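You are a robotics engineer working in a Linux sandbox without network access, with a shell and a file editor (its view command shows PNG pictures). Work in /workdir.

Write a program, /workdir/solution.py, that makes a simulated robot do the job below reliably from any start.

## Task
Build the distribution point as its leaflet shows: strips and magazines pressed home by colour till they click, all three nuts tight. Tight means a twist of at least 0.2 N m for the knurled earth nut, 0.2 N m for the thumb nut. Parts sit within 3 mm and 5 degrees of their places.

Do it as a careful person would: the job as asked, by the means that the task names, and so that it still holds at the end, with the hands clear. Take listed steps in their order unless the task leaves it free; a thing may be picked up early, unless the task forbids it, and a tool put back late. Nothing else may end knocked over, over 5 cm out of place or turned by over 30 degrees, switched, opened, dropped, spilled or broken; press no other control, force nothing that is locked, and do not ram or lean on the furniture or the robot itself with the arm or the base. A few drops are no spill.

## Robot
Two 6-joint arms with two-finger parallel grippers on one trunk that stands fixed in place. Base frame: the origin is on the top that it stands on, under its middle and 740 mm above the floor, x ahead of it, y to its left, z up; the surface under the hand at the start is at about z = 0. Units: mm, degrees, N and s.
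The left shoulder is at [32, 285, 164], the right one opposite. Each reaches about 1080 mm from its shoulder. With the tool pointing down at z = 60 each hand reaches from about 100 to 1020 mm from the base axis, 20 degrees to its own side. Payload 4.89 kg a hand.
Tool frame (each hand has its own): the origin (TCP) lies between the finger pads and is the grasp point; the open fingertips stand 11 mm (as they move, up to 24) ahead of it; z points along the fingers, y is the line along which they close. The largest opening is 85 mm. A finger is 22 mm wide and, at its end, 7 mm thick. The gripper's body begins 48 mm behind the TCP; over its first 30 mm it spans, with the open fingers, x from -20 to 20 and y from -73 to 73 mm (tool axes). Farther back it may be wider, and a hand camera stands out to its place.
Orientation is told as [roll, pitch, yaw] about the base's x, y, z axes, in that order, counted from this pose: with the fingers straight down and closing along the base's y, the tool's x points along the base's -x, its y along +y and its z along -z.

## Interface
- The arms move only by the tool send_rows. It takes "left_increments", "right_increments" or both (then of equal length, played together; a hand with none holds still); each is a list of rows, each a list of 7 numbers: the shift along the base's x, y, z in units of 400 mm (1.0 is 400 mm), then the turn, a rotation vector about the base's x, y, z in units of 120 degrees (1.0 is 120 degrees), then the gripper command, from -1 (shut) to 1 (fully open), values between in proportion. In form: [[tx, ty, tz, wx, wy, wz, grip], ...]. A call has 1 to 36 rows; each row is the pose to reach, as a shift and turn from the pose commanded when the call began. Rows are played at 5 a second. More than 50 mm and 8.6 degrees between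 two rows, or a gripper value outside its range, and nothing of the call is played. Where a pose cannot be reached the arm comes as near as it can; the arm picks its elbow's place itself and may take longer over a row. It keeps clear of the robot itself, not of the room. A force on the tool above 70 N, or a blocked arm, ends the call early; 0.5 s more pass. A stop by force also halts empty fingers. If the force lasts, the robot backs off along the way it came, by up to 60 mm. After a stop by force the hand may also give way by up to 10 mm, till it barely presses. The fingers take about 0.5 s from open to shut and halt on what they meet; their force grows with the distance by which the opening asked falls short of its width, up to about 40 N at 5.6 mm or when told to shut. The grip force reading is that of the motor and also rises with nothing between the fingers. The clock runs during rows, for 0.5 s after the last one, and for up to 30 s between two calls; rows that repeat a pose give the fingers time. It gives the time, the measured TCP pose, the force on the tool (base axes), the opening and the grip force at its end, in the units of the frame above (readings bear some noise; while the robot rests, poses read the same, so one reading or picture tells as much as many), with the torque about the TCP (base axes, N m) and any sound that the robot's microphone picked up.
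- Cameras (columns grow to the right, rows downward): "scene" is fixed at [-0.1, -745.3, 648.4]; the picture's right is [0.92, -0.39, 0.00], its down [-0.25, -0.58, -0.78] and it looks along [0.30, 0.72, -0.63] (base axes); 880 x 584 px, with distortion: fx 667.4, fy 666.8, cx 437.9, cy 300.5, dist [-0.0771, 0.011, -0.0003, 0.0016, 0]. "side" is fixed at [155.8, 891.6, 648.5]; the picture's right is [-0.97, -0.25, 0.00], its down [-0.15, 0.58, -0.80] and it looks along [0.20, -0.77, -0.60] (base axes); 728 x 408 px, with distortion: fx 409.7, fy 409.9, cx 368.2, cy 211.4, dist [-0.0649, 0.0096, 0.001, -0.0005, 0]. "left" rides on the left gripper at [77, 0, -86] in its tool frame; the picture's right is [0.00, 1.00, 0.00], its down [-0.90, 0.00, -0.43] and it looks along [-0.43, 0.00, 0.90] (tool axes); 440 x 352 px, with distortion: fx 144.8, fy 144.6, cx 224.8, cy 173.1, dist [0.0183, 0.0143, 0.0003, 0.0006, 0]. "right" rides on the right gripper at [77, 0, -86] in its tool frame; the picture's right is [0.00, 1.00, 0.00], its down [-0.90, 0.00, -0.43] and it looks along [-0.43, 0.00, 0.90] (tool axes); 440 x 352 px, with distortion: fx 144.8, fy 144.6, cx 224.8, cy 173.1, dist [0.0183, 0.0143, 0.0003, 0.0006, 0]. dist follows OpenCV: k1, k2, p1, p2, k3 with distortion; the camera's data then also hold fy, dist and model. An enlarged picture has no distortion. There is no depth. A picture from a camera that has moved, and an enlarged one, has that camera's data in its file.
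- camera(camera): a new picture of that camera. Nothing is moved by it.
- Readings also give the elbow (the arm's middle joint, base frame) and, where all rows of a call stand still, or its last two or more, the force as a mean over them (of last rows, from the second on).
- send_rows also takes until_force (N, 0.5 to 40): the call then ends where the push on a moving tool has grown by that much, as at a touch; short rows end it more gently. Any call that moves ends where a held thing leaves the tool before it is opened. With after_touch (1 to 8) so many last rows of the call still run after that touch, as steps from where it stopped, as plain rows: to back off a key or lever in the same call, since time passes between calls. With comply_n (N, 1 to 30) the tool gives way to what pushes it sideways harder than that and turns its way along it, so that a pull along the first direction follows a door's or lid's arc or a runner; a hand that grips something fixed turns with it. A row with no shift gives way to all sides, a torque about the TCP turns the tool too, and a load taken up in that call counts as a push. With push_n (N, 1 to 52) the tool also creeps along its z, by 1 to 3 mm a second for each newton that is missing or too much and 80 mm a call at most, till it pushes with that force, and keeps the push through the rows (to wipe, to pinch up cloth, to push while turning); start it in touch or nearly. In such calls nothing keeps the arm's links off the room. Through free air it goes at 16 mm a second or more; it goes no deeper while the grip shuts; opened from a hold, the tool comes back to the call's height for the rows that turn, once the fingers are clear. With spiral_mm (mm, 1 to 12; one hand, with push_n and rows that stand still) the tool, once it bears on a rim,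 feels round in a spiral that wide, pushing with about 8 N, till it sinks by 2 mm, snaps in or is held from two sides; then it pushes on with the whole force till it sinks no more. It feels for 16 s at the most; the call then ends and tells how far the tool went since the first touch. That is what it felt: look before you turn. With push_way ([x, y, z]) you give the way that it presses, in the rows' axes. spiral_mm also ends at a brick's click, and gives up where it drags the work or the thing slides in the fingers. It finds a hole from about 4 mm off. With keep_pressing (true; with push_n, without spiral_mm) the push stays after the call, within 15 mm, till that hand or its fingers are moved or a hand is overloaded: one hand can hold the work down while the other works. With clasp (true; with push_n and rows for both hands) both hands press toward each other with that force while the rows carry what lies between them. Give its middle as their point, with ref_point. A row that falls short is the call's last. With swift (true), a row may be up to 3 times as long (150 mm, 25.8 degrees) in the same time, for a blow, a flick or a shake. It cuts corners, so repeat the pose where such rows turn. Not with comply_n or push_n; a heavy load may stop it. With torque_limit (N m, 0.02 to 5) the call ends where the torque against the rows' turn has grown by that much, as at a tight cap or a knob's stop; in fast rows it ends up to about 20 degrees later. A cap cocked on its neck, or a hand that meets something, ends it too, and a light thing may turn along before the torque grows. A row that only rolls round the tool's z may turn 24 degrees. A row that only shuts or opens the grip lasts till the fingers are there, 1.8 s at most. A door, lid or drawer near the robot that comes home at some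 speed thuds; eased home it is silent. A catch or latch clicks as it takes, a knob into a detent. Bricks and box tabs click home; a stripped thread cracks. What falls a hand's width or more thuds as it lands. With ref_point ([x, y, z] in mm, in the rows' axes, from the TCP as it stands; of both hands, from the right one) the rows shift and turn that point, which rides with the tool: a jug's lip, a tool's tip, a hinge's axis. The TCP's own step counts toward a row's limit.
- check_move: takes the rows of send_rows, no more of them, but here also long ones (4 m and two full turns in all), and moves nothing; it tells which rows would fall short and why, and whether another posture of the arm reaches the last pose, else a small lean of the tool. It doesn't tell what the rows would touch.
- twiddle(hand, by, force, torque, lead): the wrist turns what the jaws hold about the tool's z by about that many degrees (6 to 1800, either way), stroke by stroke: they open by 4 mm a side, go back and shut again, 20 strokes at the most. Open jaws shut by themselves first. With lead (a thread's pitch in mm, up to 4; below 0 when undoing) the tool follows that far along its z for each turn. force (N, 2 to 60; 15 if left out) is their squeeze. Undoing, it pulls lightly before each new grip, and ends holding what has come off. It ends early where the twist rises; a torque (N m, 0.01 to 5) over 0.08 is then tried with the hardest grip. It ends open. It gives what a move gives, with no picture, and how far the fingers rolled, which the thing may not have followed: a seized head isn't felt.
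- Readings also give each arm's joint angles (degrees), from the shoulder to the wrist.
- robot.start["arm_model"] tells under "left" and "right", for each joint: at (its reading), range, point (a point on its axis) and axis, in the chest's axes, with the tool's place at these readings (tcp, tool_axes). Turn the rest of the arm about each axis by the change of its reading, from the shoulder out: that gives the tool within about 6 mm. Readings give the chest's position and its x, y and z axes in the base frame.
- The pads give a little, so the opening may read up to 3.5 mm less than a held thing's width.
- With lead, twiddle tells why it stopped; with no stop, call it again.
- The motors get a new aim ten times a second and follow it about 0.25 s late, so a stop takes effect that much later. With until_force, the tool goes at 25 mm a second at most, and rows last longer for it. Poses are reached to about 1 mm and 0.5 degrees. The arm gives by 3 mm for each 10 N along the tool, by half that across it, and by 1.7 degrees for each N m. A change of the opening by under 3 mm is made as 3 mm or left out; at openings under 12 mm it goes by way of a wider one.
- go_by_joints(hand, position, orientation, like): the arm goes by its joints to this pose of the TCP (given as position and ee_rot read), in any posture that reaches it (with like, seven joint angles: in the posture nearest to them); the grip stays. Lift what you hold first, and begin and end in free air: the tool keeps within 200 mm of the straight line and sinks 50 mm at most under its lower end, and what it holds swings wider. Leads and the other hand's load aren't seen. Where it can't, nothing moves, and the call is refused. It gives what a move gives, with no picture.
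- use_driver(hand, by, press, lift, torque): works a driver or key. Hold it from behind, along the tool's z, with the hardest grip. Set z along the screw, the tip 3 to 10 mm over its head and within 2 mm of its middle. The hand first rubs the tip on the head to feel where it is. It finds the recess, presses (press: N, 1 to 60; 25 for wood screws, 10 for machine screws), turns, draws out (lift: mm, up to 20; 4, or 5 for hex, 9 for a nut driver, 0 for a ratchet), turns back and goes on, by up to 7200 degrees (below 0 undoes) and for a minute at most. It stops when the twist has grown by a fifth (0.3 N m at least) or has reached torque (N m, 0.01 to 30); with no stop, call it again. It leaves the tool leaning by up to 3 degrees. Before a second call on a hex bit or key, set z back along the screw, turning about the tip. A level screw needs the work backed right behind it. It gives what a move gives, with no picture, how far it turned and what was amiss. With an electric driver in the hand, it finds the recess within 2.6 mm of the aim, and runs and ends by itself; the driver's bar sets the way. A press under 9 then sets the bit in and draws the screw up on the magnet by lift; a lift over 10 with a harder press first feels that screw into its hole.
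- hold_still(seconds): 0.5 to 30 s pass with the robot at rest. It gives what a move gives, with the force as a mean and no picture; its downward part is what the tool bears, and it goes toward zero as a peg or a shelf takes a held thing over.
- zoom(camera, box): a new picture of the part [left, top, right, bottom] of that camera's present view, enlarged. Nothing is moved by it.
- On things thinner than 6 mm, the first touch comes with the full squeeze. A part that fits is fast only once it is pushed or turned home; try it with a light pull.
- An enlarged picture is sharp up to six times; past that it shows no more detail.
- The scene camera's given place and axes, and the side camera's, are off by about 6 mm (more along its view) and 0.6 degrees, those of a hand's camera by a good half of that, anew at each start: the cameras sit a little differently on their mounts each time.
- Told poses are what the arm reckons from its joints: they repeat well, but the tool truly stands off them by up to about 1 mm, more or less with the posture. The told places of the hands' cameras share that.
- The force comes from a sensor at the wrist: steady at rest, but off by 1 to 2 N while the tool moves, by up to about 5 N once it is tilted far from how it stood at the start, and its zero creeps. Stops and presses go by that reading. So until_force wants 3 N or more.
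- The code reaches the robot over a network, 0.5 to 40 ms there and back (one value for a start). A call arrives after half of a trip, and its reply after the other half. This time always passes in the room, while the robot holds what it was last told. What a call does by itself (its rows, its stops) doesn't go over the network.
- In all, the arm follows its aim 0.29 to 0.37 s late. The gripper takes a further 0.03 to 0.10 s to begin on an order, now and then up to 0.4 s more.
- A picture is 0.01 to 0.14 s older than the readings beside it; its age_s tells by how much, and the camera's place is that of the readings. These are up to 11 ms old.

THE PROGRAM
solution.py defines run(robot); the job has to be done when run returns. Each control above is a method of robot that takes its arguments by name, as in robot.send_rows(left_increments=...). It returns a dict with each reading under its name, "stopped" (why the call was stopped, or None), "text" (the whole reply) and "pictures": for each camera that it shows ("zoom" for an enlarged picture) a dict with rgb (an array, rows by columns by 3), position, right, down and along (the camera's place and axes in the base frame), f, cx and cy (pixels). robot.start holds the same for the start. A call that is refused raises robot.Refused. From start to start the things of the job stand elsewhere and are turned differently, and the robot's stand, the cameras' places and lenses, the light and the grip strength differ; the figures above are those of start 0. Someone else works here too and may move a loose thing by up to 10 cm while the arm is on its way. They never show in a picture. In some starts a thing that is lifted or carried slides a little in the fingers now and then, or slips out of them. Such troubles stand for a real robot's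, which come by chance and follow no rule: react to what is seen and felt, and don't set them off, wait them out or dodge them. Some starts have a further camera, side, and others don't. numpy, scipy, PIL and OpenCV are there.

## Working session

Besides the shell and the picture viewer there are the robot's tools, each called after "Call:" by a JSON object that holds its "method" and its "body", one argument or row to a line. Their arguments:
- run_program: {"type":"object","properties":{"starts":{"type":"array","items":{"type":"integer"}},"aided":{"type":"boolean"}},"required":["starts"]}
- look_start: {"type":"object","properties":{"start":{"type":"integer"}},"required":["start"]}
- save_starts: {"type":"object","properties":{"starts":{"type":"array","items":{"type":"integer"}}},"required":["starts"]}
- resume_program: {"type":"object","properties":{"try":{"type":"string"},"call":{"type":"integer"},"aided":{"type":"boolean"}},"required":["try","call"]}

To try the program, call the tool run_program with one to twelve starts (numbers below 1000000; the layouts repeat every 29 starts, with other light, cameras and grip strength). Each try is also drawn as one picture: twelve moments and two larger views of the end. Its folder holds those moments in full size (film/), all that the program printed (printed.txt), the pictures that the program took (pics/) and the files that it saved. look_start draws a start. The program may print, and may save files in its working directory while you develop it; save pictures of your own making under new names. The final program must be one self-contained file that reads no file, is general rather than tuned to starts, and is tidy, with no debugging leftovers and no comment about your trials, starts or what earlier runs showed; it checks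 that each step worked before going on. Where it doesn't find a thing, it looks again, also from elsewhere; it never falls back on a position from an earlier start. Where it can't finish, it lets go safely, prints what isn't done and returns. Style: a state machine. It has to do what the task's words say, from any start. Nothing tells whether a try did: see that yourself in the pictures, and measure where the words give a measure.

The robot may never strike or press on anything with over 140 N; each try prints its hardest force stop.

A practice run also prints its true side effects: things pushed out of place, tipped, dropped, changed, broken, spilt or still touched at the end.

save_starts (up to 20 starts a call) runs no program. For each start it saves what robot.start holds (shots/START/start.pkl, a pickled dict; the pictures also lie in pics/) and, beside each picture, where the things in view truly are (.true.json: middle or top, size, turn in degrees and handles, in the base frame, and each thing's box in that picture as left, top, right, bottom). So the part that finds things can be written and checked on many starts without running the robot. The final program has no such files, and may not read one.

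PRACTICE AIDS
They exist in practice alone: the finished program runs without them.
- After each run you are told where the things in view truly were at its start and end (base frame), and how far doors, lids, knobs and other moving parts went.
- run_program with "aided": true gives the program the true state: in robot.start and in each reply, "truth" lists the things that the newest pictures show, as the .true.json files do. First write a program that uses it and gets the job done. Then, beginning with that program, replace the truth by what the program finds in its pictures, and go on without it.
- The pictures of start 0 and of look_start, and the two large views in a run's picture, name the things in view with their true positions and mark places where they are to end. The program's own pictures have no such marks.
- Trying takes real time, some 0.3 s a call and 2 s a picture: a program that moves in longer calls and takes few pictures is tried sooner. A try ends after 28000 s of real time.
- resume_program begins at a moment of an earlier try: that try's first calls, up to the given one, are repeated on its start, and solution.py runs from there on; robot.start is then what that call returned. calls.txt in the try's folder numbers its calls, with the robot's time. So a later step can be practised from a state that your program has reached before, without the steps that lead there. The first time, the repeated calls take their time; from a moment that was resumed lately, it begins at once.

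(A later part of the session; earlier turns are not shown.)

```bash
cd /workdir/dev; cat e_room.py
```

```text
# -------------------------------------------------------------------------------------------------- room

TABLE_X, TABLE_Y = np.arange(-100, 760, 5.0), np.arange(-1400, 1000, 5.0)
BACK_LEAN = math.radians(25)    # leaflets that stand at the back lean away at least this far
BACK_TOP = 270.0
AMPLE = 12.0                    # so much room to spare is as good as any
HOVER = 70.0                    # how far before a grip the hand stops to look
GAUGE = 14.0                    # how far over the case's first touch a part is lined up
HAND_GAP = 46.0                 # between two hands along a part that both hold
STROKE = 180.0                  # how far the wrist rolls in one stroke on a nut
LIKELY, SURE = 0.66, 0.8        # scores of a thing that is seen from afar
PARKS = [np.array([azimuth, 330.0, 520.0, 90.0, 90.0, 0.0]) for azimuth in (35, 80, 5, 120, 155)]


class Way(typing.NamedTuple):
    """A way to grip a part: by which arm, turned how, where along it, and how much wider than it the fingers open."""
    arm: Arm
    yaw: float
    along: float
    lean: float
    tilt: float
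    extra: float


class Room:
    """What is known of the table and the things on it, and how the arms can move among them."""

    def __init__(self, robot):
        self.arms = Arm(robot, "right"), Arm(robot, "left")
        self.case, self.parts = Thing("case", CASE, "grey"), make_parts()
        self.things = [self.case, *self.parts]
        self.cells = lattice(TABLE_X, TABLE_Y, [0.0])[:, :, 0]
        self.bare = np.zeros(self.cells.shape[:2], np.uint8)    # the table is known to be clear of anything else
        self.foot = np.full(len(TABLE_Y), 450.0)                # where that ends at the back, for each y
        self.wall = TABLE_X[-1]

    def other(self, arm):
        return self.arms[arm is self.arms[0]]

    def placed(self):
        """The things that lie on the table or sit in the case, with their poses."""
        if self.case.pose is not None:
            yield from ((part, self.case.pose @ part.seat) for part in self.parts if part.seated)
        yield from ((thing, thing.pose) for thing in self.things if thing.pose is not None)

    def footprint(self, thing, at, margin):
        """A map of the table's cells that lie within the margin of the thing."""
        corners = (apply(at, thing.solid.corners)[:, 1::-1] - (TABLE_Y[0], TABLE_X[0])) / 5
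        hull = cv2.convexHull(corners.round().astype(np.int32))
        cells = cv2.fillConvexPoly(np.zeros_like(self.bare), hull, 1)
        return cv2.polylines(cells, [hull], True, 1, 1 + round(margin / 2.5))

    def note_bare(self, cells):
        self.bare |= cells
        blocked = cv2.dilate(self.bare, np.ones((24, 1)), anchor=(0, 0)) == 0
        blocked[TABLE_X < 450], blocked[-1] = False, True
        self.foot = TABLE_X[blocked.argmax(0)]
        self.wall = max(self.foot.max(), 700.0)

    def sought(self):
        """The loose things whose places are not surely known."""
        held = [arm.part for arm in self.arms]
        return [thing for thing in self.things if not thing.seated and thing not in held and thing.score < SURE]

    def may_hold(self, patch, x, y):
        """Whether a thing of this patch may lie there: on the table, and not where one as large is sure to be."""
        near = np.linalg.norm(self.cells[..., :2] - (x, y), axis=2) < patch[0] / 2 + 30
        claims = [thing.block.distance(apply(inv(at), [(x, y, 5)]))[0] < 4 for thing, at in self.placed()
                  if thing.kind.patch >= patch and thing.score >= SURE]
        return self.bare[near].mean() > 0.15 and not any(claims)

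    def note_sighting(self, like, at, score):
        """Takes it that a thing like this one lies there, unless a better or larger one is known to."""
        area = self.footprint(like, at, 0)
        rivals = [thing for thing in self.things if thing.pose is not None
                  and (self.footprint(thing, thing.pose, 0) & area).sum() > 0.5 * min(area.sum(), thing.size[0] * thing.size[1] / 25)]
        if any((thing.kind.patch, thing.score) > (like.kind.patch, score) for thing in rivals):
            return
        for thing in rivals:
            thing.pose, thing.score = None, 0.0
        twins = [thing for thing in self.sought() if (thing.kind, thing.colour) == (like.kind, like.colour) and thing.score < score]
        if twins:
            thing = min(twins, key=lambda twin: twin.score)
            thing.pose, thing.score = at, score
            self.note_bare(self.footprint(thing, at, 15))

    # room to spare

    def from_back(self, balls):
        """How far the balls are from the wall and from what stands before it."""
        x, y, z, radius = balls[balls[:, 0] + balls[:, 3] > self.foot.min() - 40].T[:, :, None]
        ahead = np.maximum((self.foot[::2] - x) * math.cos(BACK_LEAN) + z * math.sin(BACK_LEAN), z - BACK_TOP)
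        distance = np.minimum(np.hypot(np.maximum(ahead, 0), np.maximum(np.abs(y - TABLE_Y[::2]) - 5, 0)), self.wall - x)
        return (distance - radius).min(initial=99.0)

    def from_things(self, balls, but):
        nearest = 99.0
        balls = balls[balls[:, 2] - balls[:, 3] < 150]
        for thing, at in self.placed():
            if thing is not but and len(balls):
                local = apply(inv(at), balls[:, :3])
                near = (np.abs(local - thing.middle) - thing.size / 2).max(1) - balls[:, 3] < 30
                if near.any():
                    nearest = min(nearest, (thing.block.distance(local[near]) - balls[near, 3]).min())
        return nearest

    def spare(self, arm, tool, opening, part=None, hold=None, other=None, careful=False):
        """The room to spare at a pose, up to AMPLE; below 0 the arm cannot be there.

        The part rides in the hand if its hold is given, and other holds the balls of the other arm.
        A careful move may bring the fingers close to things and the part into touch with them.
        """
        stance = arm.stance(tool)
        if arm.slack(stance) < 0:
            return arm.slack(stance) - 50
        inner, fore, wrist = arm.links(stance)
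        hand = moved(hand_balls(round(opening)), tool)
        load = moved(part.hull, tool @ hold) if part and hold is not None else hand[:0]
        outer = np.vstack([hand, load, wrist])
        low = np.vstack([hand, wrist]) if careful else outer
        things = min(self.from_things(low, part), 99 if careful else (low[:, 2] - low[:, 3]).min())
        gaps = [AMPLE, 2 * arm.slack(stance), 4 * (things - 0.5) if careful else things - 8,
                self.from_back(np.vstack([outer, fore])) - 6, ball_gap(np.vstack([outer, fore, inner]), TRUNK) - 10,
                ball_gap(wrist, inner) - 30, ball_gap(np.vstack([hand, load]), inner) - 15,
                ball_gap(np.vstack([hand[hand[:, 3] > 0], load]), fore) - 10]
        if other is not None:
            gaps.append(ball_gap(np.vstack([outer, fore, inner]), other) - 20)
        return min(gaps)

    def best_park(self, arm, tools):
        """Where the other arm can wait while this one goes to those poses, and the room between them."""
        other = self.other(arm)
        balls = np.vstack([arm.body(tool, 40) for tool in tools])
        parks = [other.tool_pose(park) for park in PARKS]
        rooms = [min(AMPLE, ball_gap(balls, other.body(park, 50)) - 18) for park in parks]
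        best = np.argmax([room + 5 * (room > 4 and gap(park, other.at)[0] < 20) for room, park in zip(rooms, parks)])
        return parks[best], rooms[best]

    def spare_for(self, arm, poses, part):
        """The least room for a careful step through (tool, opening, hold) poses, with the other arm parked."""
        least = AMPLE
        for tool, opening, hold in poses:
            least = min(least, self.spare(arm, tool, opening, part, hold, careful=True))
            if least < 0:
                return least
        return min(least, self.best_park(arm, [poses[0][0], poses[-1][0]])[1])

    # routes

    @staticmethod
    def routes(start, end, short):
        """Lists of stances that lead from one stance to another, the plainer ones first."""
        if short:
            yield [start, end]
        for height in (250, 330, 430, 560, 0):
            first, last = (np.r_[s[:2], max(s[2], height), s[3:]] for s in (start, end))
            yield [start, first, last, end]
            for reach in (330, 240, 450):
                near, far = (np.r_[s[0], reach, s[2:]] for s in (first, last))
                yield [start, first, (near + far) / 2, last, end]
                yield [start, first, near, far, last, end]
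                yield [start, near, far, last, end]
                yield [start, first, near, far, end]
        dice = np.random.default_rng(0)
        for _ in range(150):
            first, last = (s + dice.normal(0, (15, 110, 0, 10, 10, 25)) + (0, 0, dice.uniform(0, 250), 0, 0, 0)
                           for s in (start, end))
            yield [start, first, last, end]

    def travel(self, arm, goal, opening=None):
        """Takes the tool to the goal through free air, with the other arm where it stands."""
        other = self.other(arm)
        other_balls = np.vstack([other.body()] + [moved(other.part.hull, other.at @ other.hold)] if other.part else [other.body()])
        width = max(arm.opening, opening or 0)

        def spare(tool):
            return self.spare(arm, tool, width, arm.part, arm.hold, other_balls)

        least = min(0.0, spare(arm.at), spare(goal)) - 1
        refusals = 0
        for stances in self.routes(arm.stance(arm.at), arm.stance(goal), gap(arm.at, goal)[0] < 110):
            if any(spare(arm.tool_pose(stance)) < least for stance in stances[1:-1]):
                continue
            path = [arm.tool_pose(stance) for stance in arm.sweep(stances)]
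            if all(spare(tool) >= least for tool in path[::-1]):
                if arm.can_play(path):
                    return arm.follow(path, opening)
                refusals += 1
                if refusals == 6:
                    break
        raise Trouble(f"no free way was found for the {arm.side} arm")

    def make_way(self, arm, tools):
        """Parks the other arm clear of these poses."""
        other, park = self.other(arm), self.best_park(arm, tools)[0]
        if gap(other.at, park)[0] > 20:
            try:
                self.travel(other, park)
            except Trouble:
                self.travel(arm, arm.tool_pose(PARKS[0]))
                self.travel(other, park)

    def vantage(self, spot, height, wanted_yaw):
        """An arm and a pose of its tool from which its camera looks straight down on the spot, or None."""
        options = []
        for arm, yaw in itertools.product(self.arms, range(0, 360, 45)):
            tool = on_table(*spot, yaw) @ shift(CAMERA[0, 3], 0, height) @ TOOL_DOWN
            room = self.spare(arm, tool, FULL_OPENING, arm.part, arm.hold)
            if room >= 0:
                sight = chain((*spot, 0), (*spot, height), 0, 12)
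                room = min(room, self.best_park(arm, [tool])[1], ball_gap(sight, arm.links(arm.stance(tool))[0]) / 4 + 2)
                cost = abs(wrap(yaw - wanted_yaw)) / 30 + arm.stance(tool)[1] / 150 + 6 * bool(arm.part)
                options.append((room - cost, arm, tool))
        return max(options, key=lambda option: option[0])[1:] if options else None

    # grips

    def hover_over(self, arm, tool, part, hold):
        """A pose near the tool's in which the part hangs higher than the case, wherever that stands, and its room."""
        outward = unit((tool[:3, 3] - arm.column * arm.mirror) * (1, 1, 0))
        hovers = [pose(at=outward * aside + Z * (POST_TOP + 22 - part.seat[2, 3])) @ tool
                  for aside in ((0,) if part.kind is COVER else (0, -45, 45))]
        rooms = [self.spare_for(arm, [(hover, part.kind.width, hold)], part) for hover in hovers[:1]]
        rooms += [self.spare_for(arm, [(hover, part.kind.width, hold)], part) for hover in hovers[1:] if rooms[0] < 4]
        return hovers[np.argmax(rooms)], max(rooms)

    def seat_options(self, arm, part, hold):
        """(merit, yaw) for the ways round in which the arm can fit the part with this hold, the best first."""
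        options = []
        for yaw in range(0, 360, 30 if part.kind is NUT else 180):
            tool = self.case.pose @ part.seat @ turn(Z, yaw) @ inv(hold)
            poses = [(tool, part.kind.width, hold), (shift(z=part.kind.entry + GAUGE) @ tool, part.kind.width, hold)]
            if part.kind is NUT:
                poses += [(tool @ turn(Z, roll), 38, None) for roll in np.linspace(-10, STROKE + 3, 7)]
            rolls = [arm.stance(p[0])[5] for p in poses]
            room = self.spare_for(arm, poses, part) if np.abs(np.diff(rolls)).max() < 90 else -1
            if room >= 0:
                room = min(room, self.hover_over(arm, tool, part, hold)[1])
            if room >= 0:
                options.append((room - abs(rolls[0] - arm.stance(arm.at)[5]) / 90, yaw))
        return sorted(options, reverse=True)

    def best_pick(self, part, busy, setbacks):
        """The best way to pick the part up, or None; busy is the arm that last worked, setbacks are counted by way."""
        up = nearest_axis(part.pose[2, :3])
        upright = up[2] > 0
        yaws, alongs, leans = (0, 180), (0,), (0, 15, -15, 30, -30, 45, -45)
        if part.kind is NUT:
            yaws, leans = range(0, 360, 30), (0,)
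        elif part.kind.snaps:
            alongs = (0, 12, -12) if upright else (38, -38)
        elif part.kind is COVER:
            leans = leans[:5]
        tilts = (0,) if part.kind is COVER else (0, 12, -12, 22, -22)
        ways = [Way(*way) for way in itertools.product(self.arms, yaws, alongs, leans, tilts, (16, 9))]
        costs = [abs(way.lean) / 3 + abs(way.tilt) / 1.5 + upright * abs(way.along) / 3 + (way.extra < 16) * 3
                 + (way.arm is not busy) + 8 * setbacks[way[:4]] + 2 * setbacks[way.arm] for way in ways]
        best, best_merit, seats = None, -math.inf, {}
        for index in np.argsort(costs, kind="stable"):
            way, cost = ways[index], costs[index]
            if best_merit > AMPLE - cost - 2:
                break
            arm, grip, width = way.arm, part.grip(up, *way[1:5]), part.width(up)
            tool, hold, back = part.pose @ grip, part.squared(inv(grip)), shift(z=-HOVER / 2)
            poses = [(tool, width + way.extra, None), (tool @ back, width + way.extra, None),
                     (shift(z=lift_of(part)) @ tool, width, hold), (tool @ back @ back, width + way.extra, None)]
            room = self.spare_for(arm, poses, part)
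            if room >= 0 and upright:
                if way[:4] not in seats:
                    seats[way[:4]] = self.seat_options(arm, part, hold)
                cost += 3 - min(3, seats[way[:4]][0][0]) if seats[way[:4]] else 40
            cost += abs(arm.stance(tool)[5] - arm.stance(arm.at)[5]) / 120 + arm.stance(tool)[1] / 300
            if room >= 0 and room - cost > best_merit:
                best, best_merit = way, room - cost
        return best

    def meetings(self, giver):
        """(merit, giver's tool, taker's grip) for ways to pass the giver's part on upright, the best first."""
        taker, part, hold = self.other(giver), giver.part, giver.hold
        held_at = inv(hold)[0, 3]
        along = held_at - math.copysign(HAND_GAP, held_at)
        top, side = Z, nearest_axis(-hold[2, :3])
        across = -giver.mirror[1] * Y
        options = []
        for yaw, tilt, swing, x, y, z in itertools.product((0, 180), (45, 30, 60), (0, 25, -25), (330, 260), (0, -120, 120), (250, 330)):
            cost = abs(tilt - 45) / 10 + abs(swing) / 15 + (x != 330) + abs(y) / 100 + (z != 250)
            options.append((cost, yaw, tilt, swing, x, y, z))
        found = []
        for cost, yaw, tilt, swing, x, y, z in sorted(options):
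            sine, cosine = math.sin(math.radians(tilt)), math.cos(math.radians(tilt))
            new_side, new_top = Z * cosine - across * sine, Z * sine + across * cosine
            turned = np.c_[new_side, new_top, np.cross(new_side, new_top)] @ np.array([side, top, np.cross(side, top)])
            at = on_table(x, y, swing) @ pose(turned, z * Z)
            given, grip = at @ inv(hold), part.grip(Z, yaw, along)
            taken, back = at @ grip, shift(z=-HOVER)
            apart = ball_gap(giver.body(given, 48), taker.body(taken, 40))
            room = min(self.spare(giver, given, 48, part, hold), self.spare(giver, given @ back, 48), 4 * apart,
                       self.spare(taker, taken, 40, part, inv(grip)), self.spare(taker, taken @ back, 40))
            if room >= 0:
                cost += abs(taker.stance(taken)[5]) / 120 + 5 * (not self.seat_options(taker, part, inv(grip)))
                found.append((room - cost, given, grip))
            if len(found) == 6:
                break
        return sorted(found, key=lambda option: -option[0])

    def free_spot(self, arm):
        """A pose of the tool in which it sets its part down with room round it."""
        part, hold = arm.part, arm.hold
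        up = nearest_axis(-hold[2, :3])
        taken = np.bitwise_or.reduce([self.footprint(thing, at, 10) for thing, at in self.placed()])
        free = self.bare & ~taken & (self.cells[..., 0] > 120) & (self.cells[..., 0] < self.foot - 30)
        spots = self.cells[::6, ::6][free[::6, ::6] > 0]
        for x, y, _ in sorted(spots, key=lambda spot: np.linalg.norm(spot - (330, 0, 0))):
            for yaw in (0, 180, 90, 270):
                at = on_table(x, y, yaw) @ part.resting(up)
                if free[self.footprint(part, at, 20) > 0].all():
                    poses = [(shift(z=z) @ at @ inv(hold), part.width(up) + 16, hold) for z in (0, lift_of(part))]
                    if self.spare_for(arm, poses, part) > AMPLE / 2:
                        return at @ inv(hold)
        raise Trouble(f"no free spot was found for the {part.name}")


def lift_of(part):
    """How far a part is raised straight up before it is carried."""
    return 25.0 if part.kind is COVER else HOVER
```

```bash
cd /workdir/dev; cat f_eyes.py x_dev.py sl.py
```

```text
# -------------------------------------------------------------------------------------------------- eyes

OVERVIEW = (89, 0, 361, 218)    # of a hand camera's picture: what lies under and ahead of the camera
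FINGERS = (135, 150, 315, 294)
CONFIRMED = 0.55                # the score that a close look has to reach
# How a part may have moved in the fingers (not at all, out along them, freely, far): the doubt that this has to
# overcome, and the spread, reach and step of the search for it.
SLIDES = [(0.0, (0.5, 0.3, 0.15, 0.15, 0.3, 0.3), (0,) * 6, (0.6,) * 6),
          (0.04, (0.5, 0.3, 8, 0.2, 0.7, 0.3), (0, 0, 18, 0, 0, 0), (1,) * 6),
          (0.09, (8, 0.8, 8, 0.5, 8, 0.5), (15, 0, 15, 0, 12, 0), (1.5, 1, 1.5, 1, 3, 1)),
          (0.15, (12, 0.8, 12, 0.5, 20, 0.5), (24, 0, 24, 0, 48, 0), (2, 1, 2, 1, 4, 1))]


def pads_solid():
    """The edges that the open fingers show to their camera, in the tool frame."""
    half = FULL_OPENING / 2
    lines = np.array([((11, half + 6.3, -25.6), (11, half + 6.3, 4)), ((11, half + 1.27, -25.6), (11, half + 1.27, 4)),
                      ((11, half + 2, -26.6), (11, half + 6, -26.6)), ((-11.3, half, -21.6), (-11.3, half, 4)),
                      ((-4, half, 11), (4, half, 11)), ((10, half + 1.5, 8.57), (10, half + 5.5, 8.57))])
    return Solid([(0, 1, 0, 1, -20, -19, "~")], lines=[*lines, *(lines * (1, -1, 1))])


def level_frame(thing, at):
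    """An upright frame at the thing's middle, with x along its length."""
    return pose(turn(Z, heading(at))[:3, :3], apply(at, thing.middle))


def around(thing, at, margin):
    """The corners of a box that holds the thing with a margin."""
    return apply(at, thing.solid.corners + margin * np.sign(thing.solid.corners - thing.middle))


class Eyes:
    """Finds and measures things with the hand cameras."""

    def __init__(self, robot, room):
        self.robot, self.room = robot, room

    def look(self, arm, box):
        picture = self.robot.zoom(camera=arm.side, box=[int(edge) for edge in box])["pictures"]["zoom"]
        arm.at = camera_pose(picture) @ inv(CAMERA)
        view = View(picture, arm.mount)
        view.blank_out(np.vstack([TRUNK, self.room.other(arm).body(), *arm.links(arm.stance(arm.at))[:2]]))
        return view

    def look_at(self, arm, points):
        """A view that is enlarged as far as it can be with the points in it."""
        local = apply(inv(arm.at @ CAMERA @ arm.mount), points)
        slopes = np.clip(local[:, :2] / np.maximum(local[:, 2:], 10), -2, 2)
        square, (k1, k2) = (slopes ** 2).sum(1, keepdims=True), arm.lens.get("dist", (0, 0))[:2]
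        pixels = slopes * (1 + k1 * square + k2 * square ** 2) * arm.lens["f"] + (arm.lens["cx"], arm.lens["cy"])
        size = np.array(arm.lens["rgb"].shape[1::-1])
        low, high = np.clip(pixels.min(0), 0, size), np.clip(pixels.max(0), 0, size)
        span = size * np.clip(((high - low + 6) / size).max(), 1 / 6, 1)
        corner = np.clip((low + high - span) / 2, 0, size - span)
        return self.look(arm, (*corner, *(corner + span)))

    def screen(self, view, target, at):
        """Tells the view what may stand before the target: the hands and the other things."""
        def extent(solid, where):
            pixels = view.project(apply(where, solid.corners))
            return pixels.min(0), pixels.max(0)

        arms = self.room.arms
        things = [*self.room.placed(), *((arm.part, arm.at @ arm.hold) for arm in arms if arm.part)]
        solids = [(thing.solid if thing.kind is COVER else thing.block, where) for thing, where in things if thing is not target]
        solids += [(hand_solid(round(arm.opening)), arm.at) for arm in arms if np.linalg.norm(arm.at[:3, 3] - view.eye) < 300]
        low, high = extent(target.solid, at)
        view.screens = [(solid, where) for solid, where in solids
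                        if (extent(solid, where)[0] < high + 20).all() and (extent(solid, where)[1] > low - 20).all()]

    def calibrate(self, arm):
        """Finds how the camera truly sits on the hand, from the open fingers in its picture."""
        view = self.look(arm, FINGERS)
        told = arm.at @ CAMERA
        pads, share = view.search(pads_solid(), arm.at, told, (4, 4, 6, 0.4, 0.4, 0.4), (7, 7, 12, 0, 0, 0), (1, 1, 1.5, 1, 1, 1))
        if share > CONFIRMED:
            arm.mount, arm.calibrated = inv(told) @ arm.at @ inv(pads) @ view.pose, True

    # finding

    def scan(self, arm):
        """Maps the bare table under the camera, and looks there for the things that are not surely found."""
        room = self.room
        view = self.look(arm, OVERVIEW)
        view.blank_out(moved(hand_balls(round(arm.opening)), arm.at) + (0, 0, 0, 5))
        wood, covered = view.plan("wood", room.cells)
        room.note_bare(cv2.morphologyEx(((wood > 0.5) & covered).astype(np.uint8), cv2.MORPH_OPEN, np.ones((2, 2))))
        for patch, shade in sorted({(thing.kind.patch, thing.colour) for thing in room.sought()}, reverse=True):
            for _, x, y, yaw in view.notice(shade, patch, 5):
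                wanted = any((thing.kind.patch, thing.colour) == (patch, shade) for thing in room.sought())
                if wanted and room.may_hold(patch, x, y):
                    self.identify(arm, shade, patch, on_table(x, y, yaw))

    def identify(self, arm, shade, patch, frame):
        """Takes a closer look at a patch, and notes the thing of its shade that matches it best."""
        reach = 20 if patch == CASE.patch else 10
        view = self.look_at(arm, apply(frame, lattice((-1, 1), (-1, 1), (0, 1)).reshape(-1, 3)
                                       * (patch[0] / 2 + reach, patch[1] / 2 + reach, 2 * patch[2])))
        sightings = []
        for thing in {thing.kind: thing for thing in self.room.things if thing.colour == shade}.values():
            swing = (0, 1) if thing.kind is NUT else (20, 10) if thing.kind is GROMMET else (6, 3)
            for up, yaw in itertools.product(thing.kind.rests, (0, 90, 180, 270) if thing.kind is CASE else (0,)):
                guess = frame @ turn(Z, yaw) @ thing.resting(up)
                view.screens = [(hand_solid(round(arm.opening)), arm.at)]
                at, score = view.search(thing.sketch, guess, frame, (30, 30, 0.3, 0.1, 0.1, 30),
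                                        (reach, reach, 0, 0, 0, swing[0]), (2.5, 2.5, 1, 1, 1, swing[1]), thing.halo, 1)
                shown = view.likeness(thing.sketch, at, thing.halo)[1]
                sightings.append((score - 0.3 * max(0.0, 0.8 - shown), thing, at))
        score, thing, at = max(sightings, key=lambda sighting: sighting[0])
        if score > LIKELY:
            self.room.note_sighting(thing, at, score)

    # measuring

    def measure(self, view, thing, guess, frame, spread, reach, step):
        """The thing's pose near the guess, or None if the view doesn't show it there."""
        self.screen(view, thing, guess)
        at, score = view.search(thing.solid, guess, frame, spread, reach, step, thing.halo)
        return at if score > CONFIRMED else None

    def measure_lying(self, arm, thing, reach):
        """Measures a thing where it should lie; it counts as lost if it isn't there."""
        view = self.look_at(arm, around(thing, thing.pose, reach))
        swing = 0 if thing.kind is NUT else min(12.0, math.degrees(reach / thing.size[0]))
        spread = (10, 10, min(0.5, thing.size[0] / 200), 0.2, 0.2, max(swing, 0.01))
        at = self.measure(view, thing, thing.pose, level_frame(thing, thing.pose), spread,
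                          (reach, reach, 0, 0, 0, swing), (1.5, 1.5, 1, 1, 1, max(swing / 3, 0.1)))
        if at is None:
            thing.lose(thing.pose)
            raise Trouble(f"the {thing.name} is not where it was")
        thing.pose, thing.score = at, 1.0

    def look_into_fingers(self, arm):
        view = self.look_at(arm, around(arm.part, arm.at @ arm.hold, 10))
        self.screen(view, arm.part, arm.at @ arm.hold)
        return view

    def learn_hold(self, arm):
        """Notes how the part looks that has just been gripped, to tell later whether it has slid."""
        view, part = self.look_into_fingers(arm), arm.part
        at = view.fit(part.solid, arm.at @ arm.hold, arm.at, (1.5, 0.4, min(1.0, part.size[0] / 150), 0.3, 0.3, 0.3))[0]
        arm.hold, arm.looks = inv(arm.at) @ at, view.trace(part.solid, at)

    def measure_hold(self, arm):
        """Measures how the part sits in the fingers; a larger change has to fit the picture clearly better."""
        view = self.look_into_fingers(arm)
        guess, options = arm.at @ arm.hold, []
        for doubt, spread, reach, step in SLIDES:
            at, share = view.search(arm.looks, guess, arm.at, spread, reach, step)
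            options.append((share - doubt, at))
            if share > 0.9 - doubt:
                break
        score, at = max(options, key=lambda option: option[0])
        if score < 0.42:
            raise Trouble("it is not seen in the fingers")
        arm.hold = inv(arm.at) @ at

    def measure_offered(self, arm):
        """The pose of the part that the other hand holds out to this one."""
        giver = self.room.other(arm)
        part, guess = giver.part, giver.at @ giver.hold
        view = self.look_at(arm, around(part, guess, 8))
        at = self.measure(view, part, guess, guess @ pose(at=part.middle), (3, 3, 3, 1, 1, 1), (4.5, 4.5, 4.5, 0, 0, 0), (1.5,) * 6)
        if at is None:
            raise Trouble("it is not seen in the other hand")
        return at

    def measure_seat(self, arm):
        """Measures the case from close by, round the seat of the held part."""
        case = self.room.case
        seat = case.pose @ arm.part.seat
        view = self.look_at(arm, np.vstack([around(arm.part, arm.at @ arm.hold, 3), around(arm.part, seat, 14)]))
        self.screen(view, case, case.pose)
        at, share = view.fit(case.solid, case.pose, seat, (1, 1, 0.5, 0.1, 0.1, 0.3))
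        if share < 0.4:
            raise Trouble("its seat is not where it was")
        case.pose = at

    def measure_seated(self, arm, part):
        """The pose of a part that should sit at its seat, or None if it isn't about there."""
        seat = self.room.case.pose @ part.seat
        view = self.look_at(arm, around(part, seat, 12))
        spread = (0.5, 0.5, 5, 0.1, 0.1, 0.1) if part.kind is NUT else (1, 1, 5, 1, part.size[0] / 40, 2)
        return self.measure(view, part, seat, level_frame(part, seat), spread, (1.5, 1.5, part.kind.entry, 0, 0, 0), (1.5,) * 6)


# ---- development wrapper (not part of the final program)
import pickle, time, os, traceback, sys
class Logged:
    def __init__(s,robot): s._r=robot; s.start=robot.start; s.Refused=robot.Refused; s._f=open('log.txt','w'); s._n=0; s.t=0
    def note(s,txt): s._f.write('## '+txt+'\n'); s._f.flush()
    def __getattr__(s,name):
        def call(**kw):
            t=time.time(); s._n+=1
            try: r=getattr(s._r,name)(**kw)
            except s.Refused as e: s.note(f'REFUSED {s._n} {name} {e}'); raise
            s.t=r.get('time_s',s.t)
            if name=='zoom': return r
            args={k:(f"{len(v)}r {np.round(np.array(v[-1])*([400]*3+[120]*3+[1]),1).tolist()}" if k.endswith('increments') else v) for k,v in kw.items()}
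            side='left' if ('left_increments' in kw or kw.get('hand')=='left') else 'right'
            other='right' if side=='left' else 'left'
            lines=[l for l in r['text'].split('\n') if not l.startswith(('chest',other+'_',side+'_elbow',side+' joints allow'))]
            s._f.write(f"#{s._n} {side[0].upper()} {name} {args} -> "+'; '.join(lines).replace(side+'_','')[:900]+'\n'); s._f.flush()
            return r
        return call
def f1(v): return '['+' '.join('%.1f'%x for x in v)+']'
def overlay(view,solid,at,name,text,guess=None):
    im=np.ascontiguousarray(view.rgb[:,:,::-1])
    if at is not None:
        P,_=view.outline(solid,at,0)
        for u in view.project(P): cv2.circle(im,(int(u[0]*16),int(u[1]*16)),10,(255,0,255),-1,cv2.LINE_AA,4)
    cv2.putText(im,text,(2,12),0,0.42,(0,255,255),1,cv2.LINE_AA)
    cv2.imwrite(f'ov/{name}.jpg',im,[1,88])
def develop(robot,patience=None,stop_after=None):
    global PATIENCE
    if patience: PATIENCE=patience
    os.makedirs('ov',exist_ok=True); log=Logged(robot); job=Job(log); depth=[0]; k=[0]; names={}; tries={}
    for t in job.room.things: names[id(t.solid)]=t.name; names[id(t.sketch)]=t.name+'~'
    dump=open('fits.pkl','wb')
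    def wrapv(kind):
        f=getattr(View,kind)
        def g(view,solid,start,frame,*a,**kw):
            depth[0]+=1; t=time.process_time()
            try: at,q=f(view,solid,start,frame,*a,**kw)
            finally: depth[0]-=1
            name=names.get(id(solid)) or next((a.part.name+'*' for a in job.room.arms if a.part and a.looks is solid),'pads')
            if depth[0]==0:
                caller=sys._getframe(1).f_code.co_name
                if caller=='measure': caller=sys._getframe(2).f_code.co_name
                if name[-1]=='*': best=tries.setdefault(log._n,[]); best.append(q)
                if name[-1]=='*' and len(best)>1 and q<max(best[:-1])+0.03: return at,q
                if name[-1]!='~' or q>0.55:
                    tw=to_twist(inv(frame)@at@inv(start)@frame); k[0]+=1
                    like=view.likeness(solid,at,a[3])[0] if kind=='search' and len(a)>3 else 0
                    log.note(f'  see {log._n}_{k[0]} {caller} {name} q={q:.2f} like={like:.2f} d={f1(tw)} at={f1(at[:3,3])} yaw={heading(at):.1f} up={f1(at[2,:3])} px={view.scale(at[:3,3]):.1f} cpu={time.process_time()-t:.1f}')
                    overlay(view,solid,at,f'{log._n:04d}_{k[0]}',f'{log._n} {caller} {name} {q:.2f}')
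                    if name[-1]!='~' or q>0.6:
                        pickle.dump(dict(n=log._n,k=k[0],caller=caller,kind=kind,name=name,start=start,frame=frame,args=a,at=at,q=q,cam=view.pose,f=view.f,centre=view.centre,
                            rgb=cv2.imencode('.png',view.rgb)[1],free=cv2.imencode('.png',view.free)[1],screens=[(s.all_low,s.all_high,p) for s,p in view.screens],tool=job.arm.at,side=job.arm.side),dump); dump.flush()
            return at,q
        setattr(View,kind,g)
    wrapv('search'); wrapv('fit')
    def wraps(name):
        f=getattr(job,name)
        def g():
            a=job.arm; hold=f' hold={f1(to_twist(a.hold@job.part.grip(nearest_axis(-a.hold[2,:3]),*(job.way[1:4] if job.way else ()))))}' if a.part else ''
            log.note(f'STATE {name} {job.part.name} {a.side} t={log.t:.0f} call={log._n} way={job.way and job.way[1:]}{hold}')
            if stop_after and name=='choose' and job.room.parts[stop_after-1].done: return job.finish
            try: r=f()
            except (Trouble,robot.Refused) as e: log.note(f'TROUBLE in {name}: {e}'); print(f'[t={log.t:.0f} call={log._n} {name}]',end=' '); raise
            if name in('press','tighten'): log.note(f'  height {job.height():.2f}')
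            if name=='find': log.note('FOUND '+'; '.join(f'{t.name} {f1(apply(t.pose,t.middle))} {t.score:.2f}' for t in job.room.things if t.pose is not None)+' MISSING '+str([t.name for t in job.room.sought() if t.pose is None]))
            return r
        setattr(job,name,g)
    for name in 'begin choose find approach grip hand_over put_down carry line_up press tighten release check recover give_up finish'.split(): wraps(name)
    sink=job.sink
    def sink2(force):
        r=sink(force); log.note(f'  sink {force} -> height {job.height():.2f} side {f1((job.arm.at-job.seat_pose())[:2,3])} {"SNAP" if "snap" in r else ""}'); return r
    job.sink=sink2
    job.run(); print('end t',log.t,'calls',log._n)
_print=print
def print(*a,**k):
    if not str(a[0]).endswith(': done'): _print(*a,**k)
import sys,re,glob
# sl.py run [from to] [all]   : notes only, or everything with 'all'
f=glob.glob(f'/workdir/runs/{sys.argv[1]}/log.txt')[0]
a=int(sys.argv[2]) if len(sys.argv)>2 else 0; b=int(sys.argv[3]) if len(sys.argv)>3 else 10**9; full=len(sys.argv)>4; n=0
for e in open(f).read().split('\n'):
    m=re.match(r'#(\d+)',e) or re.search(r'see (\d+)_',e) or re.search(r'call=(\d+)',e)
    if m: n=int(m.group(1))
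    if not a<=n<=b or not e or (not full and not e.startswith('##')) or 'STATE choose' in e: continue
    for x,y in [("_increments",""),("the force on the tool changed by as much as was asked","FORCE"),("the commanded pose now lies on the row's line, as far along as the tool got",""),("the commanded pose is now the measured one","=meas"),("send_rows ",""),("position: ","p"),("ee_rot: ","r"),("mean force: ","mF"),("finger_force: ","ff"),("force: ","F"),("moment: ","M"),("width: ","w"),("time_s: ","t"),("'",""),(", ",","),(".0,",","),(".0]","]"),("stopped in row","STOP"),("## ",""),("-0.0","0"),("0.0 ","0 "),("measure_","")]: e=e.replace(x,y)
    if full and sys.argv[4]!='j': e=re.sub(r'joint angles: \[[^\]]*\];?','',e); e=re.sub(r'; F\[[^\]]*\]; mF','; mF',e)
    print(e.strip())
```

```bash
cd /workdir/dev; cat g_job.py
```

```text
# --------------------------------------------------------------------------------------------------- job

TORQUE = 0.3                    # N m, for every nut
PITCH = 1.0                     # of the threads
TOUCH = 6.0                     # a force that tells of a touch
HOME = 2.0                      # how far over its seat a part may read when it is home
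PATIENCE = 12                   # setbacks with one part before the job is given up


class Job:
    """The state machine: each state is a method that does one step, checks it, and returns the next state."""

    def __init__(self, robot):
        self.robot, self.room = robot, Room(robot)
        self.eyes, self.case = Eyes(robot, self.room), self.room.case
        self.arm, self.part = self.room.arms[0], self.room.parts[0]
        self.way, self.yaw = None, 0.0          # how the part is gripped, and which way round it goes in
        self.setbacks = collections.Counter()   # with the present part: in all, by arm, and by way

    def run(self):
        state = self.begin
        while state:
            try:
                state = state()
            except (Trouble, self.robot.Refused) as trouble:
                print(f"{self.part.name}: {trouble}")
                self.note_setback()
                state = self.recover if self.setbacks["all"] <= PATIENCE else self.give_up

    def note_setback(self):
        self.setbacks["all"] += 1
        if self.way:
            self.setbacks.update([self.arm, (self.arm, self.yaw), self.way[:4]])

    # what to do next

    def begin(self):
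        """Raises both hands over everything."""
        for arm in self.room.arms:
            arm.slide(shift(z=max(0.0, 420 - arm.at[2, 3])) @ arm.at, FULL_OPENING, step=45)
        return self.choose

    def choose(self):
        """Goes on with the first part that is not done, from where it is."""
        part = next((part for part in self.room.parts if not part.done), None)
        if part is None:
            return self.finish
        if part is not self.part:
            self.part, self.way, self.setbacks = part, None, collections.Counter()
        if self.case.pose is None:
            return self.find
        if part.seated:
            return self.check
        if self.arm.part:
            return self.carry if nearest_axis(-self.arm.hold[2, :3])[2] > 0 else self.hand_over
        return self.approach if part.pose is not None else self.find

    def find(self):
        """Looks where the missing thing was last, then over the whole table, then closer and from other sides."""
        missing = self.case if self.case.pose is None else self.part
        rounds = [[(missing.last_place, 300, yaw)] for yaw in (0, 135) if missing.last_place is not None]
        rounds += [[((245, y), 480, 0) for y in (-100, -350, 150, 400, -600, -850)]]
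        rounds += [[((x, y), 330, yaw)] for y in (-100, -350, 150, -600, 400, -850) for x, yaw in ((120, 90), (420, -90))]
        for stations in rounds:
            for spot, height, yaw in stations:
                if self.room.sought():
                    self.visit(spot, height, yaw)
            if missing.pose is not None:
                return self.choose
        print(f"the {missing.name} was not found")
        return self.give_up

    def visit(self, spot, height, yaw):
        vantage = self.room.vantage(spot, height, yaw)
        if vantage:
            arm, tool = vantage
            self.room.make_way(arm, [tool])
            self.room.travel(arm, tool, None if arm.part else FULL_OPENING)
            if not arm.calibrated:
                self.eyes.calibrate(arm)
            self.eyes.scan(arm)

    # picking up

    def grip_pose(self):
        return self.part.pose @ self.part.grip(nearest_axis(self.part.pose[2, :3]), *self.way[1:5])

    def approach(self):
        """Takes a hand over the part and measures it from there."""
        part = self.part
        self.way = self.room.best_pick(part, self.arm, self.setbacks)
        if self.way is None:
            part.lose(part.pose)
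            raise Trouble("no way to grip it was found")
        arm = self.arm = self.way.arm
        tool = self.grip_pose()
        hover = tool @ shift(z=-HOVER)
        self.room.make_way(arm, [tool, hover])
        self.ready_camera(arm)
        self.room.travel(arm, hover, part.width(nearest_axis(part.pose[2, :3])) + self.way.extra)
        self.eyes.measure_lying(arm, part, 12)
        distance, angle = gap(tool, self.grip_pose())
        return self.grip if distance < 7 and angle < 10 else self.approach

    def ready_camera(self, arm):
        """Calibrates the arm's camera if the survey did not."""
        for park in PARKS:
            if not arm.calibrated:
                self.room.travel(arm, arm.tool_pose(park), FULL_OPENING)
                self.eyes.calibrate(arm)

    def grip(self):
        """Feels down round the part, looks once more, shuts the fingers and lifts it."""
        arm, part = self.arm, self.part
        arm.engaged = True
        arm.slide(self.grip_pose() @ shift(z=-HOVER * 0.6))
        self.reach_in(arm, self.grip_pose())
        self.eyes.measure_lying(arm, part, 4.5)
        arm.send([self.grip_pose()] * 2, until_force=TOUCH)
        self.take(arm, part.pose)
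        if part.is_over(self.case.pose, arm.at @ arm.hold):
            self.yaw = heading(inv(self.case.pose) @ arm.at @ arm.hold)
            return self.press
        arm.slide(shift(z=lift_of(part)) @ arm.at)
        arm.engaged = False
        self.eyes.measure_hold(arm)
        return self.choose

    def reach_in(self, arm, tool):
        if arm.feel(tool[:3, 3] - arm.at[:3, 3], TOUCH):
            raise Trouble("the open fingers met something")

    def take(self, arm, at):
        """Shuts the fingers on the part, which has that pose."""
        hold = self.part.squared(inv(arm.at) @ at)
        arm.set_fingers(0)
        if abs(arm.opening - self.part.width(nearest_axis(-hold[2, :3]))) > 4:
            raise Trouble(f"the fingers shut to {arm.opening} mm, which is not its width")
        arm.part, arm.hold = self.part, hold
        self.part.pose = None
        self.eyes.learn_hold(arm)

    def hand_over(self):
        """Passes a part that was picked up on its side to the other hand, which takes it from its top."""
        giver, part = self.arm, self.part
        taker, meetings = self.room.other(giver), self.room.meetings(giver)
        if not meetings:
            return self.put_down
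        _, given, grip = meetings[self.setbacks["all"] % len(meetings)]
        self.room.make_way(giver, [given])
        self.ready_camera(taker)
        self.room.travel(giver, given)
        self.eyes.measure_hold(giver)
        self.room.travel(taker, giver.at @ giver.hold @ grip @ shift(z=-HOVER), part.kind.width + 20)
        taker.engaged = True
        taker.slide(self.eyes.measure_offered(taker) @ grip @ shift(z=-HOVER * 0.6))
        self.reach_in(taker, self.eyes.measure_offered(taker) @ grip)
        self.take(taker, self.eyes.measure_offered(taker))
        self.arm, giver.part = taker, None
        giver.engaged, taker.engaged = True, False
        self.withdraw(giver, 18)
        self.eyes.measure_hold(taker)
        return self.choose

    def put_down(self):
        """Sets the part down on the table, to be gripped anew."""
        arm, part = self.arm, self.part
        self.note_setback()
        tool = self.room.free_spot(arm)
        hover = shift(z=lift_of(part)) @ tool
        self.room.make_way(arm, [tool, hover])
        self.room.travel(arm, hover)
        arm.engaged = True
        arm.feel((0, 0, -lift_of(part) - 15), TOUCH)
        at = arm.at @ arm.hold
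        part.pose = on_table(*apply(at, part.middle)[:2], heading(at)) @ part.resting(nearest_axis(at[2, :3]))
        arm.part = None
        self.withdraw(arm, 10)
        return self.choose if self.setbacks["all"] <= PATIENCE else self.give_up

    def withdraw(self, arm, extra):
        """Opens the fingers by so much more and draws the empty hand back."""
        if extra:
            arm.set_fingers(arm.opening + extra)
        arm.feel(-arm.at[:3, 2] * HOVER * 0.5, 2 * TOUCH)
        arm.slide(arm.at @ shift(z=-HOVER * 0.5))
        arm.engaged = False

    # fitting

    def seat_pose(self):
        """The tool's pose with the held part at its seat."""
        return self.case.pose @ self.part.seat @ turn(Z, self.yaw) @ inv(self.arm.hold)

    def height(self):
        """How far over its seat the held part is."""
        return self.arm.at[2, 3] - self.seat_pose()[2, 3]

    def carry(self):
        """Takes the part high over its seat, and measures the case and the hold from there."""
        arm, part = self.arm, self.part
        options = self.room.seat_options(arm, part, arm.hold)
        if not options or self.setbacks[arm] % 4 == 3:
            return self.put_down
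        self.yaw = max((merit - 4 * self.setbacks[arm, yaw], yaw) for merit, yaw in options)[1]
        tool = self.seat_pose()
        hover = self.room.hover_over(arm, tool, part, arm.hold)[0]
        self.room.make_way(arm, [tool, hover])
        self.room.travel(arm, hover)
        self.eyes.measure_lying(arm, self.case, 9)
        self.eyes.measure_hold(arm)
        distance, angle = gap(tool, self.seat_pose())
        return self.line_up if distance < 7 and angle < 5 else self.carry

    def line_up(self):
        """Lowers the part till it hangs just over the case, and lines it up there by sight."""
        arm, over = self.arm, shift(z=self.part.kind.entry + GAUGE)
        if np.linalg.norm((arm.at - self.seat_pose())[:2, 3]) > 20:
            self.room.travel(arm, over @ self.seat_pose())
        arm.engaged = True
        arm.slide(shift(z=max(0.0, self.height() - over[2, 3]) / 2) @ over @ self.seat_pose())
        arm.slide(over @ self.seat_pose())
        for _ in range(4):
            self.eyes.measure_hold(arm)
            self.eyes.measure_seat(arm)
            distance, angle = gap(arm.at, over @ self.seat_pose())
            arm.slide(over @ self.seat_pose())
            if distance < 1.0 and angle < 0.7:
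                return self.press
        raise Trouble("it could not be lined up")

    def press(self):
        """Feels the part down into its seat, and presses it home."""
        arm, kind = self.arm, self.part.kind
        sounds = self.sink(TOUCH)
        if self.height() > kind.inside:
            sounds += self.sink(2 * TOUCH)
        if self.height() > kind.inside:
            sounds += arm.send([arm.at] * 2, push_n=10, spiral_mm=3)["text"]
        if self.height() > kind.inside:
            raise Trouble(f"it stays {self.height():.1f} mm over its seat")
        if kind is NUT:
            return self.tighten
        sounds += self.sink(kind.push)
        if kind.snaps and "snap" not in sounds:
            sounds += self.sink(kind.push + 6)
        if self.height() > HOME or kind.snaps and "snap" not in sounds and not arm.feel((0, 0, 5), TOUCH, 1):
            raise Trouble(f"it did not go home, and is {self.height():.1f} mm over its seat")
        return self.release

    def sink(self, force):
        """Lowers the part till it meets the force; gives the reply's text, which tells of sounds."""
        self.arm.feel((0, 0, -self.height() - 4 - 0.35 * force), force)
        return self.arm.reply["text"]

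    def tighten(self):
        """Runs the nut down its thread till the twist reaches the torque."""
        arm, part = self.arm, self.part
        held_at, hold, height = arm.at @ arm.hold, inv(part.grip(Z)), self.height()
        self.yaw = heading(inv(self.case.pose) @ arm.at @ hold)
        start = pose(self.case.pose[:3, :3], held_at[:3, 3]) @ turn(Z, self.yaw) @ inv(hold)
        if np.greater(gap(arm.at, start), (1.5, 2.0)).any():
            arm.set_fingers(arm.opening + 12)
            arm.swing(start)
        arm.part, arm.hold, part.seated = None, hold, True
        turns, stopped = max(height, 0) / PITCH + 3, None
        while turns > 0:
            stopped = arm.twiddle(by=1080, force=15, torque=TORQUE, lead=PITCH)["stopped"]
            if stopped:
                break
            turns -= 3
            arm.swing(shift(z=arm.at[2, 3] - start[2, 3]) @ start)
        part.tight = "torque asked" in (stopped or "")
        if not part.tight:
            raise Trouble(f"it did not get tight: {stopped or 'it turns on and on'}")
        self.withdraw(arm, 0)
        return self.check

    def release(self):
        arm, part = self.arm, self.part
        arm.part, part.seated = None, True
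        self.withdraw(arm, 3.4 if part.kind is MAGAZINE else 8)
        return self.check

    def check(self):
        """Looks whether the part sits at its seat now that the hand has let go."""
        arm, part = self.arm, self.part
        if np.linalg.norm((arm.at - self.case.pose @ part.seat)[:3, 3]) > 220:
            arm, tool = self.room.vantage((self.case.pose @ part.seat)[:2, 3], 200, 0)
            self.room.make_way(arm, [tool])
            self.room.travel(arm, tool)
        self.eyes.measure_lying(arm, self.case, 9)
        seat, at = self.case.pose @ part.seat, self.eyes.measure_seated(arm, part)
        if at is None:
            part.seated = False
            part.lose(seat)
            raise Trouble("it is not at its seat")
        distance, angle = gap(seat, at)
        if distance > 2.8 or angle > 4 or part.kind is NUT and not part.tight:
            part.seated, part.pose = False, at
            raise Trouble(f"it sits {distance:.1f} mm and {angle:.1f} degrees off its seat")
        part.done = True
        print(f"{part.name}: done")
        return self.choose

    # ending

    def recover(self):
        """Finds out what the hands hold, and takes them back into free air."""
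        reply = self.robot.hold_still(seconds=0.5)
        for arm in self.room.arms:
            arm.read(reply)
            arm.at = arm.measured
            if arm.part and arm.opening < arm.part.width(nearest_axis(-arm.hold[2, :3])) - 6:
                arm.part.lose(arm.at @ arm.hold)
                arm.part = None
        for arm in self.room.arms:
            if arm.engaged and not arm.part:
                self.withdraw(arm, 8 if arm.grip == -1 else 0)
            elif arm.engaged and arm.feel((0, 0, 40), 2 * TOUCH):
                return self.release
            arm.engaged = False
        return self.choose

    def give_up(self):
        """Sets down what is held, and tells what is not done."""
        print("not done:", ", ".join(part.name for part in self.room.parts if not part.done))
        for step in (self.recover, self.put_down):
            with contextlib.suppress(Trouble, self.robot.Refused):
                if step == self.recover or self.arm.part:
                    step()
        return self.finish

    def finish(self):
        """Takes the hands clear."""
        for arm in self.room.arms:
            with contextlib.suppress(Trouble, self.robot.Refused):
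                if arm.at[2, 3] < 250:
                    self.room.travel(arm, arm.tool_pose(PARKS[0]))


def run(robot):
    Job(robot).run()
```

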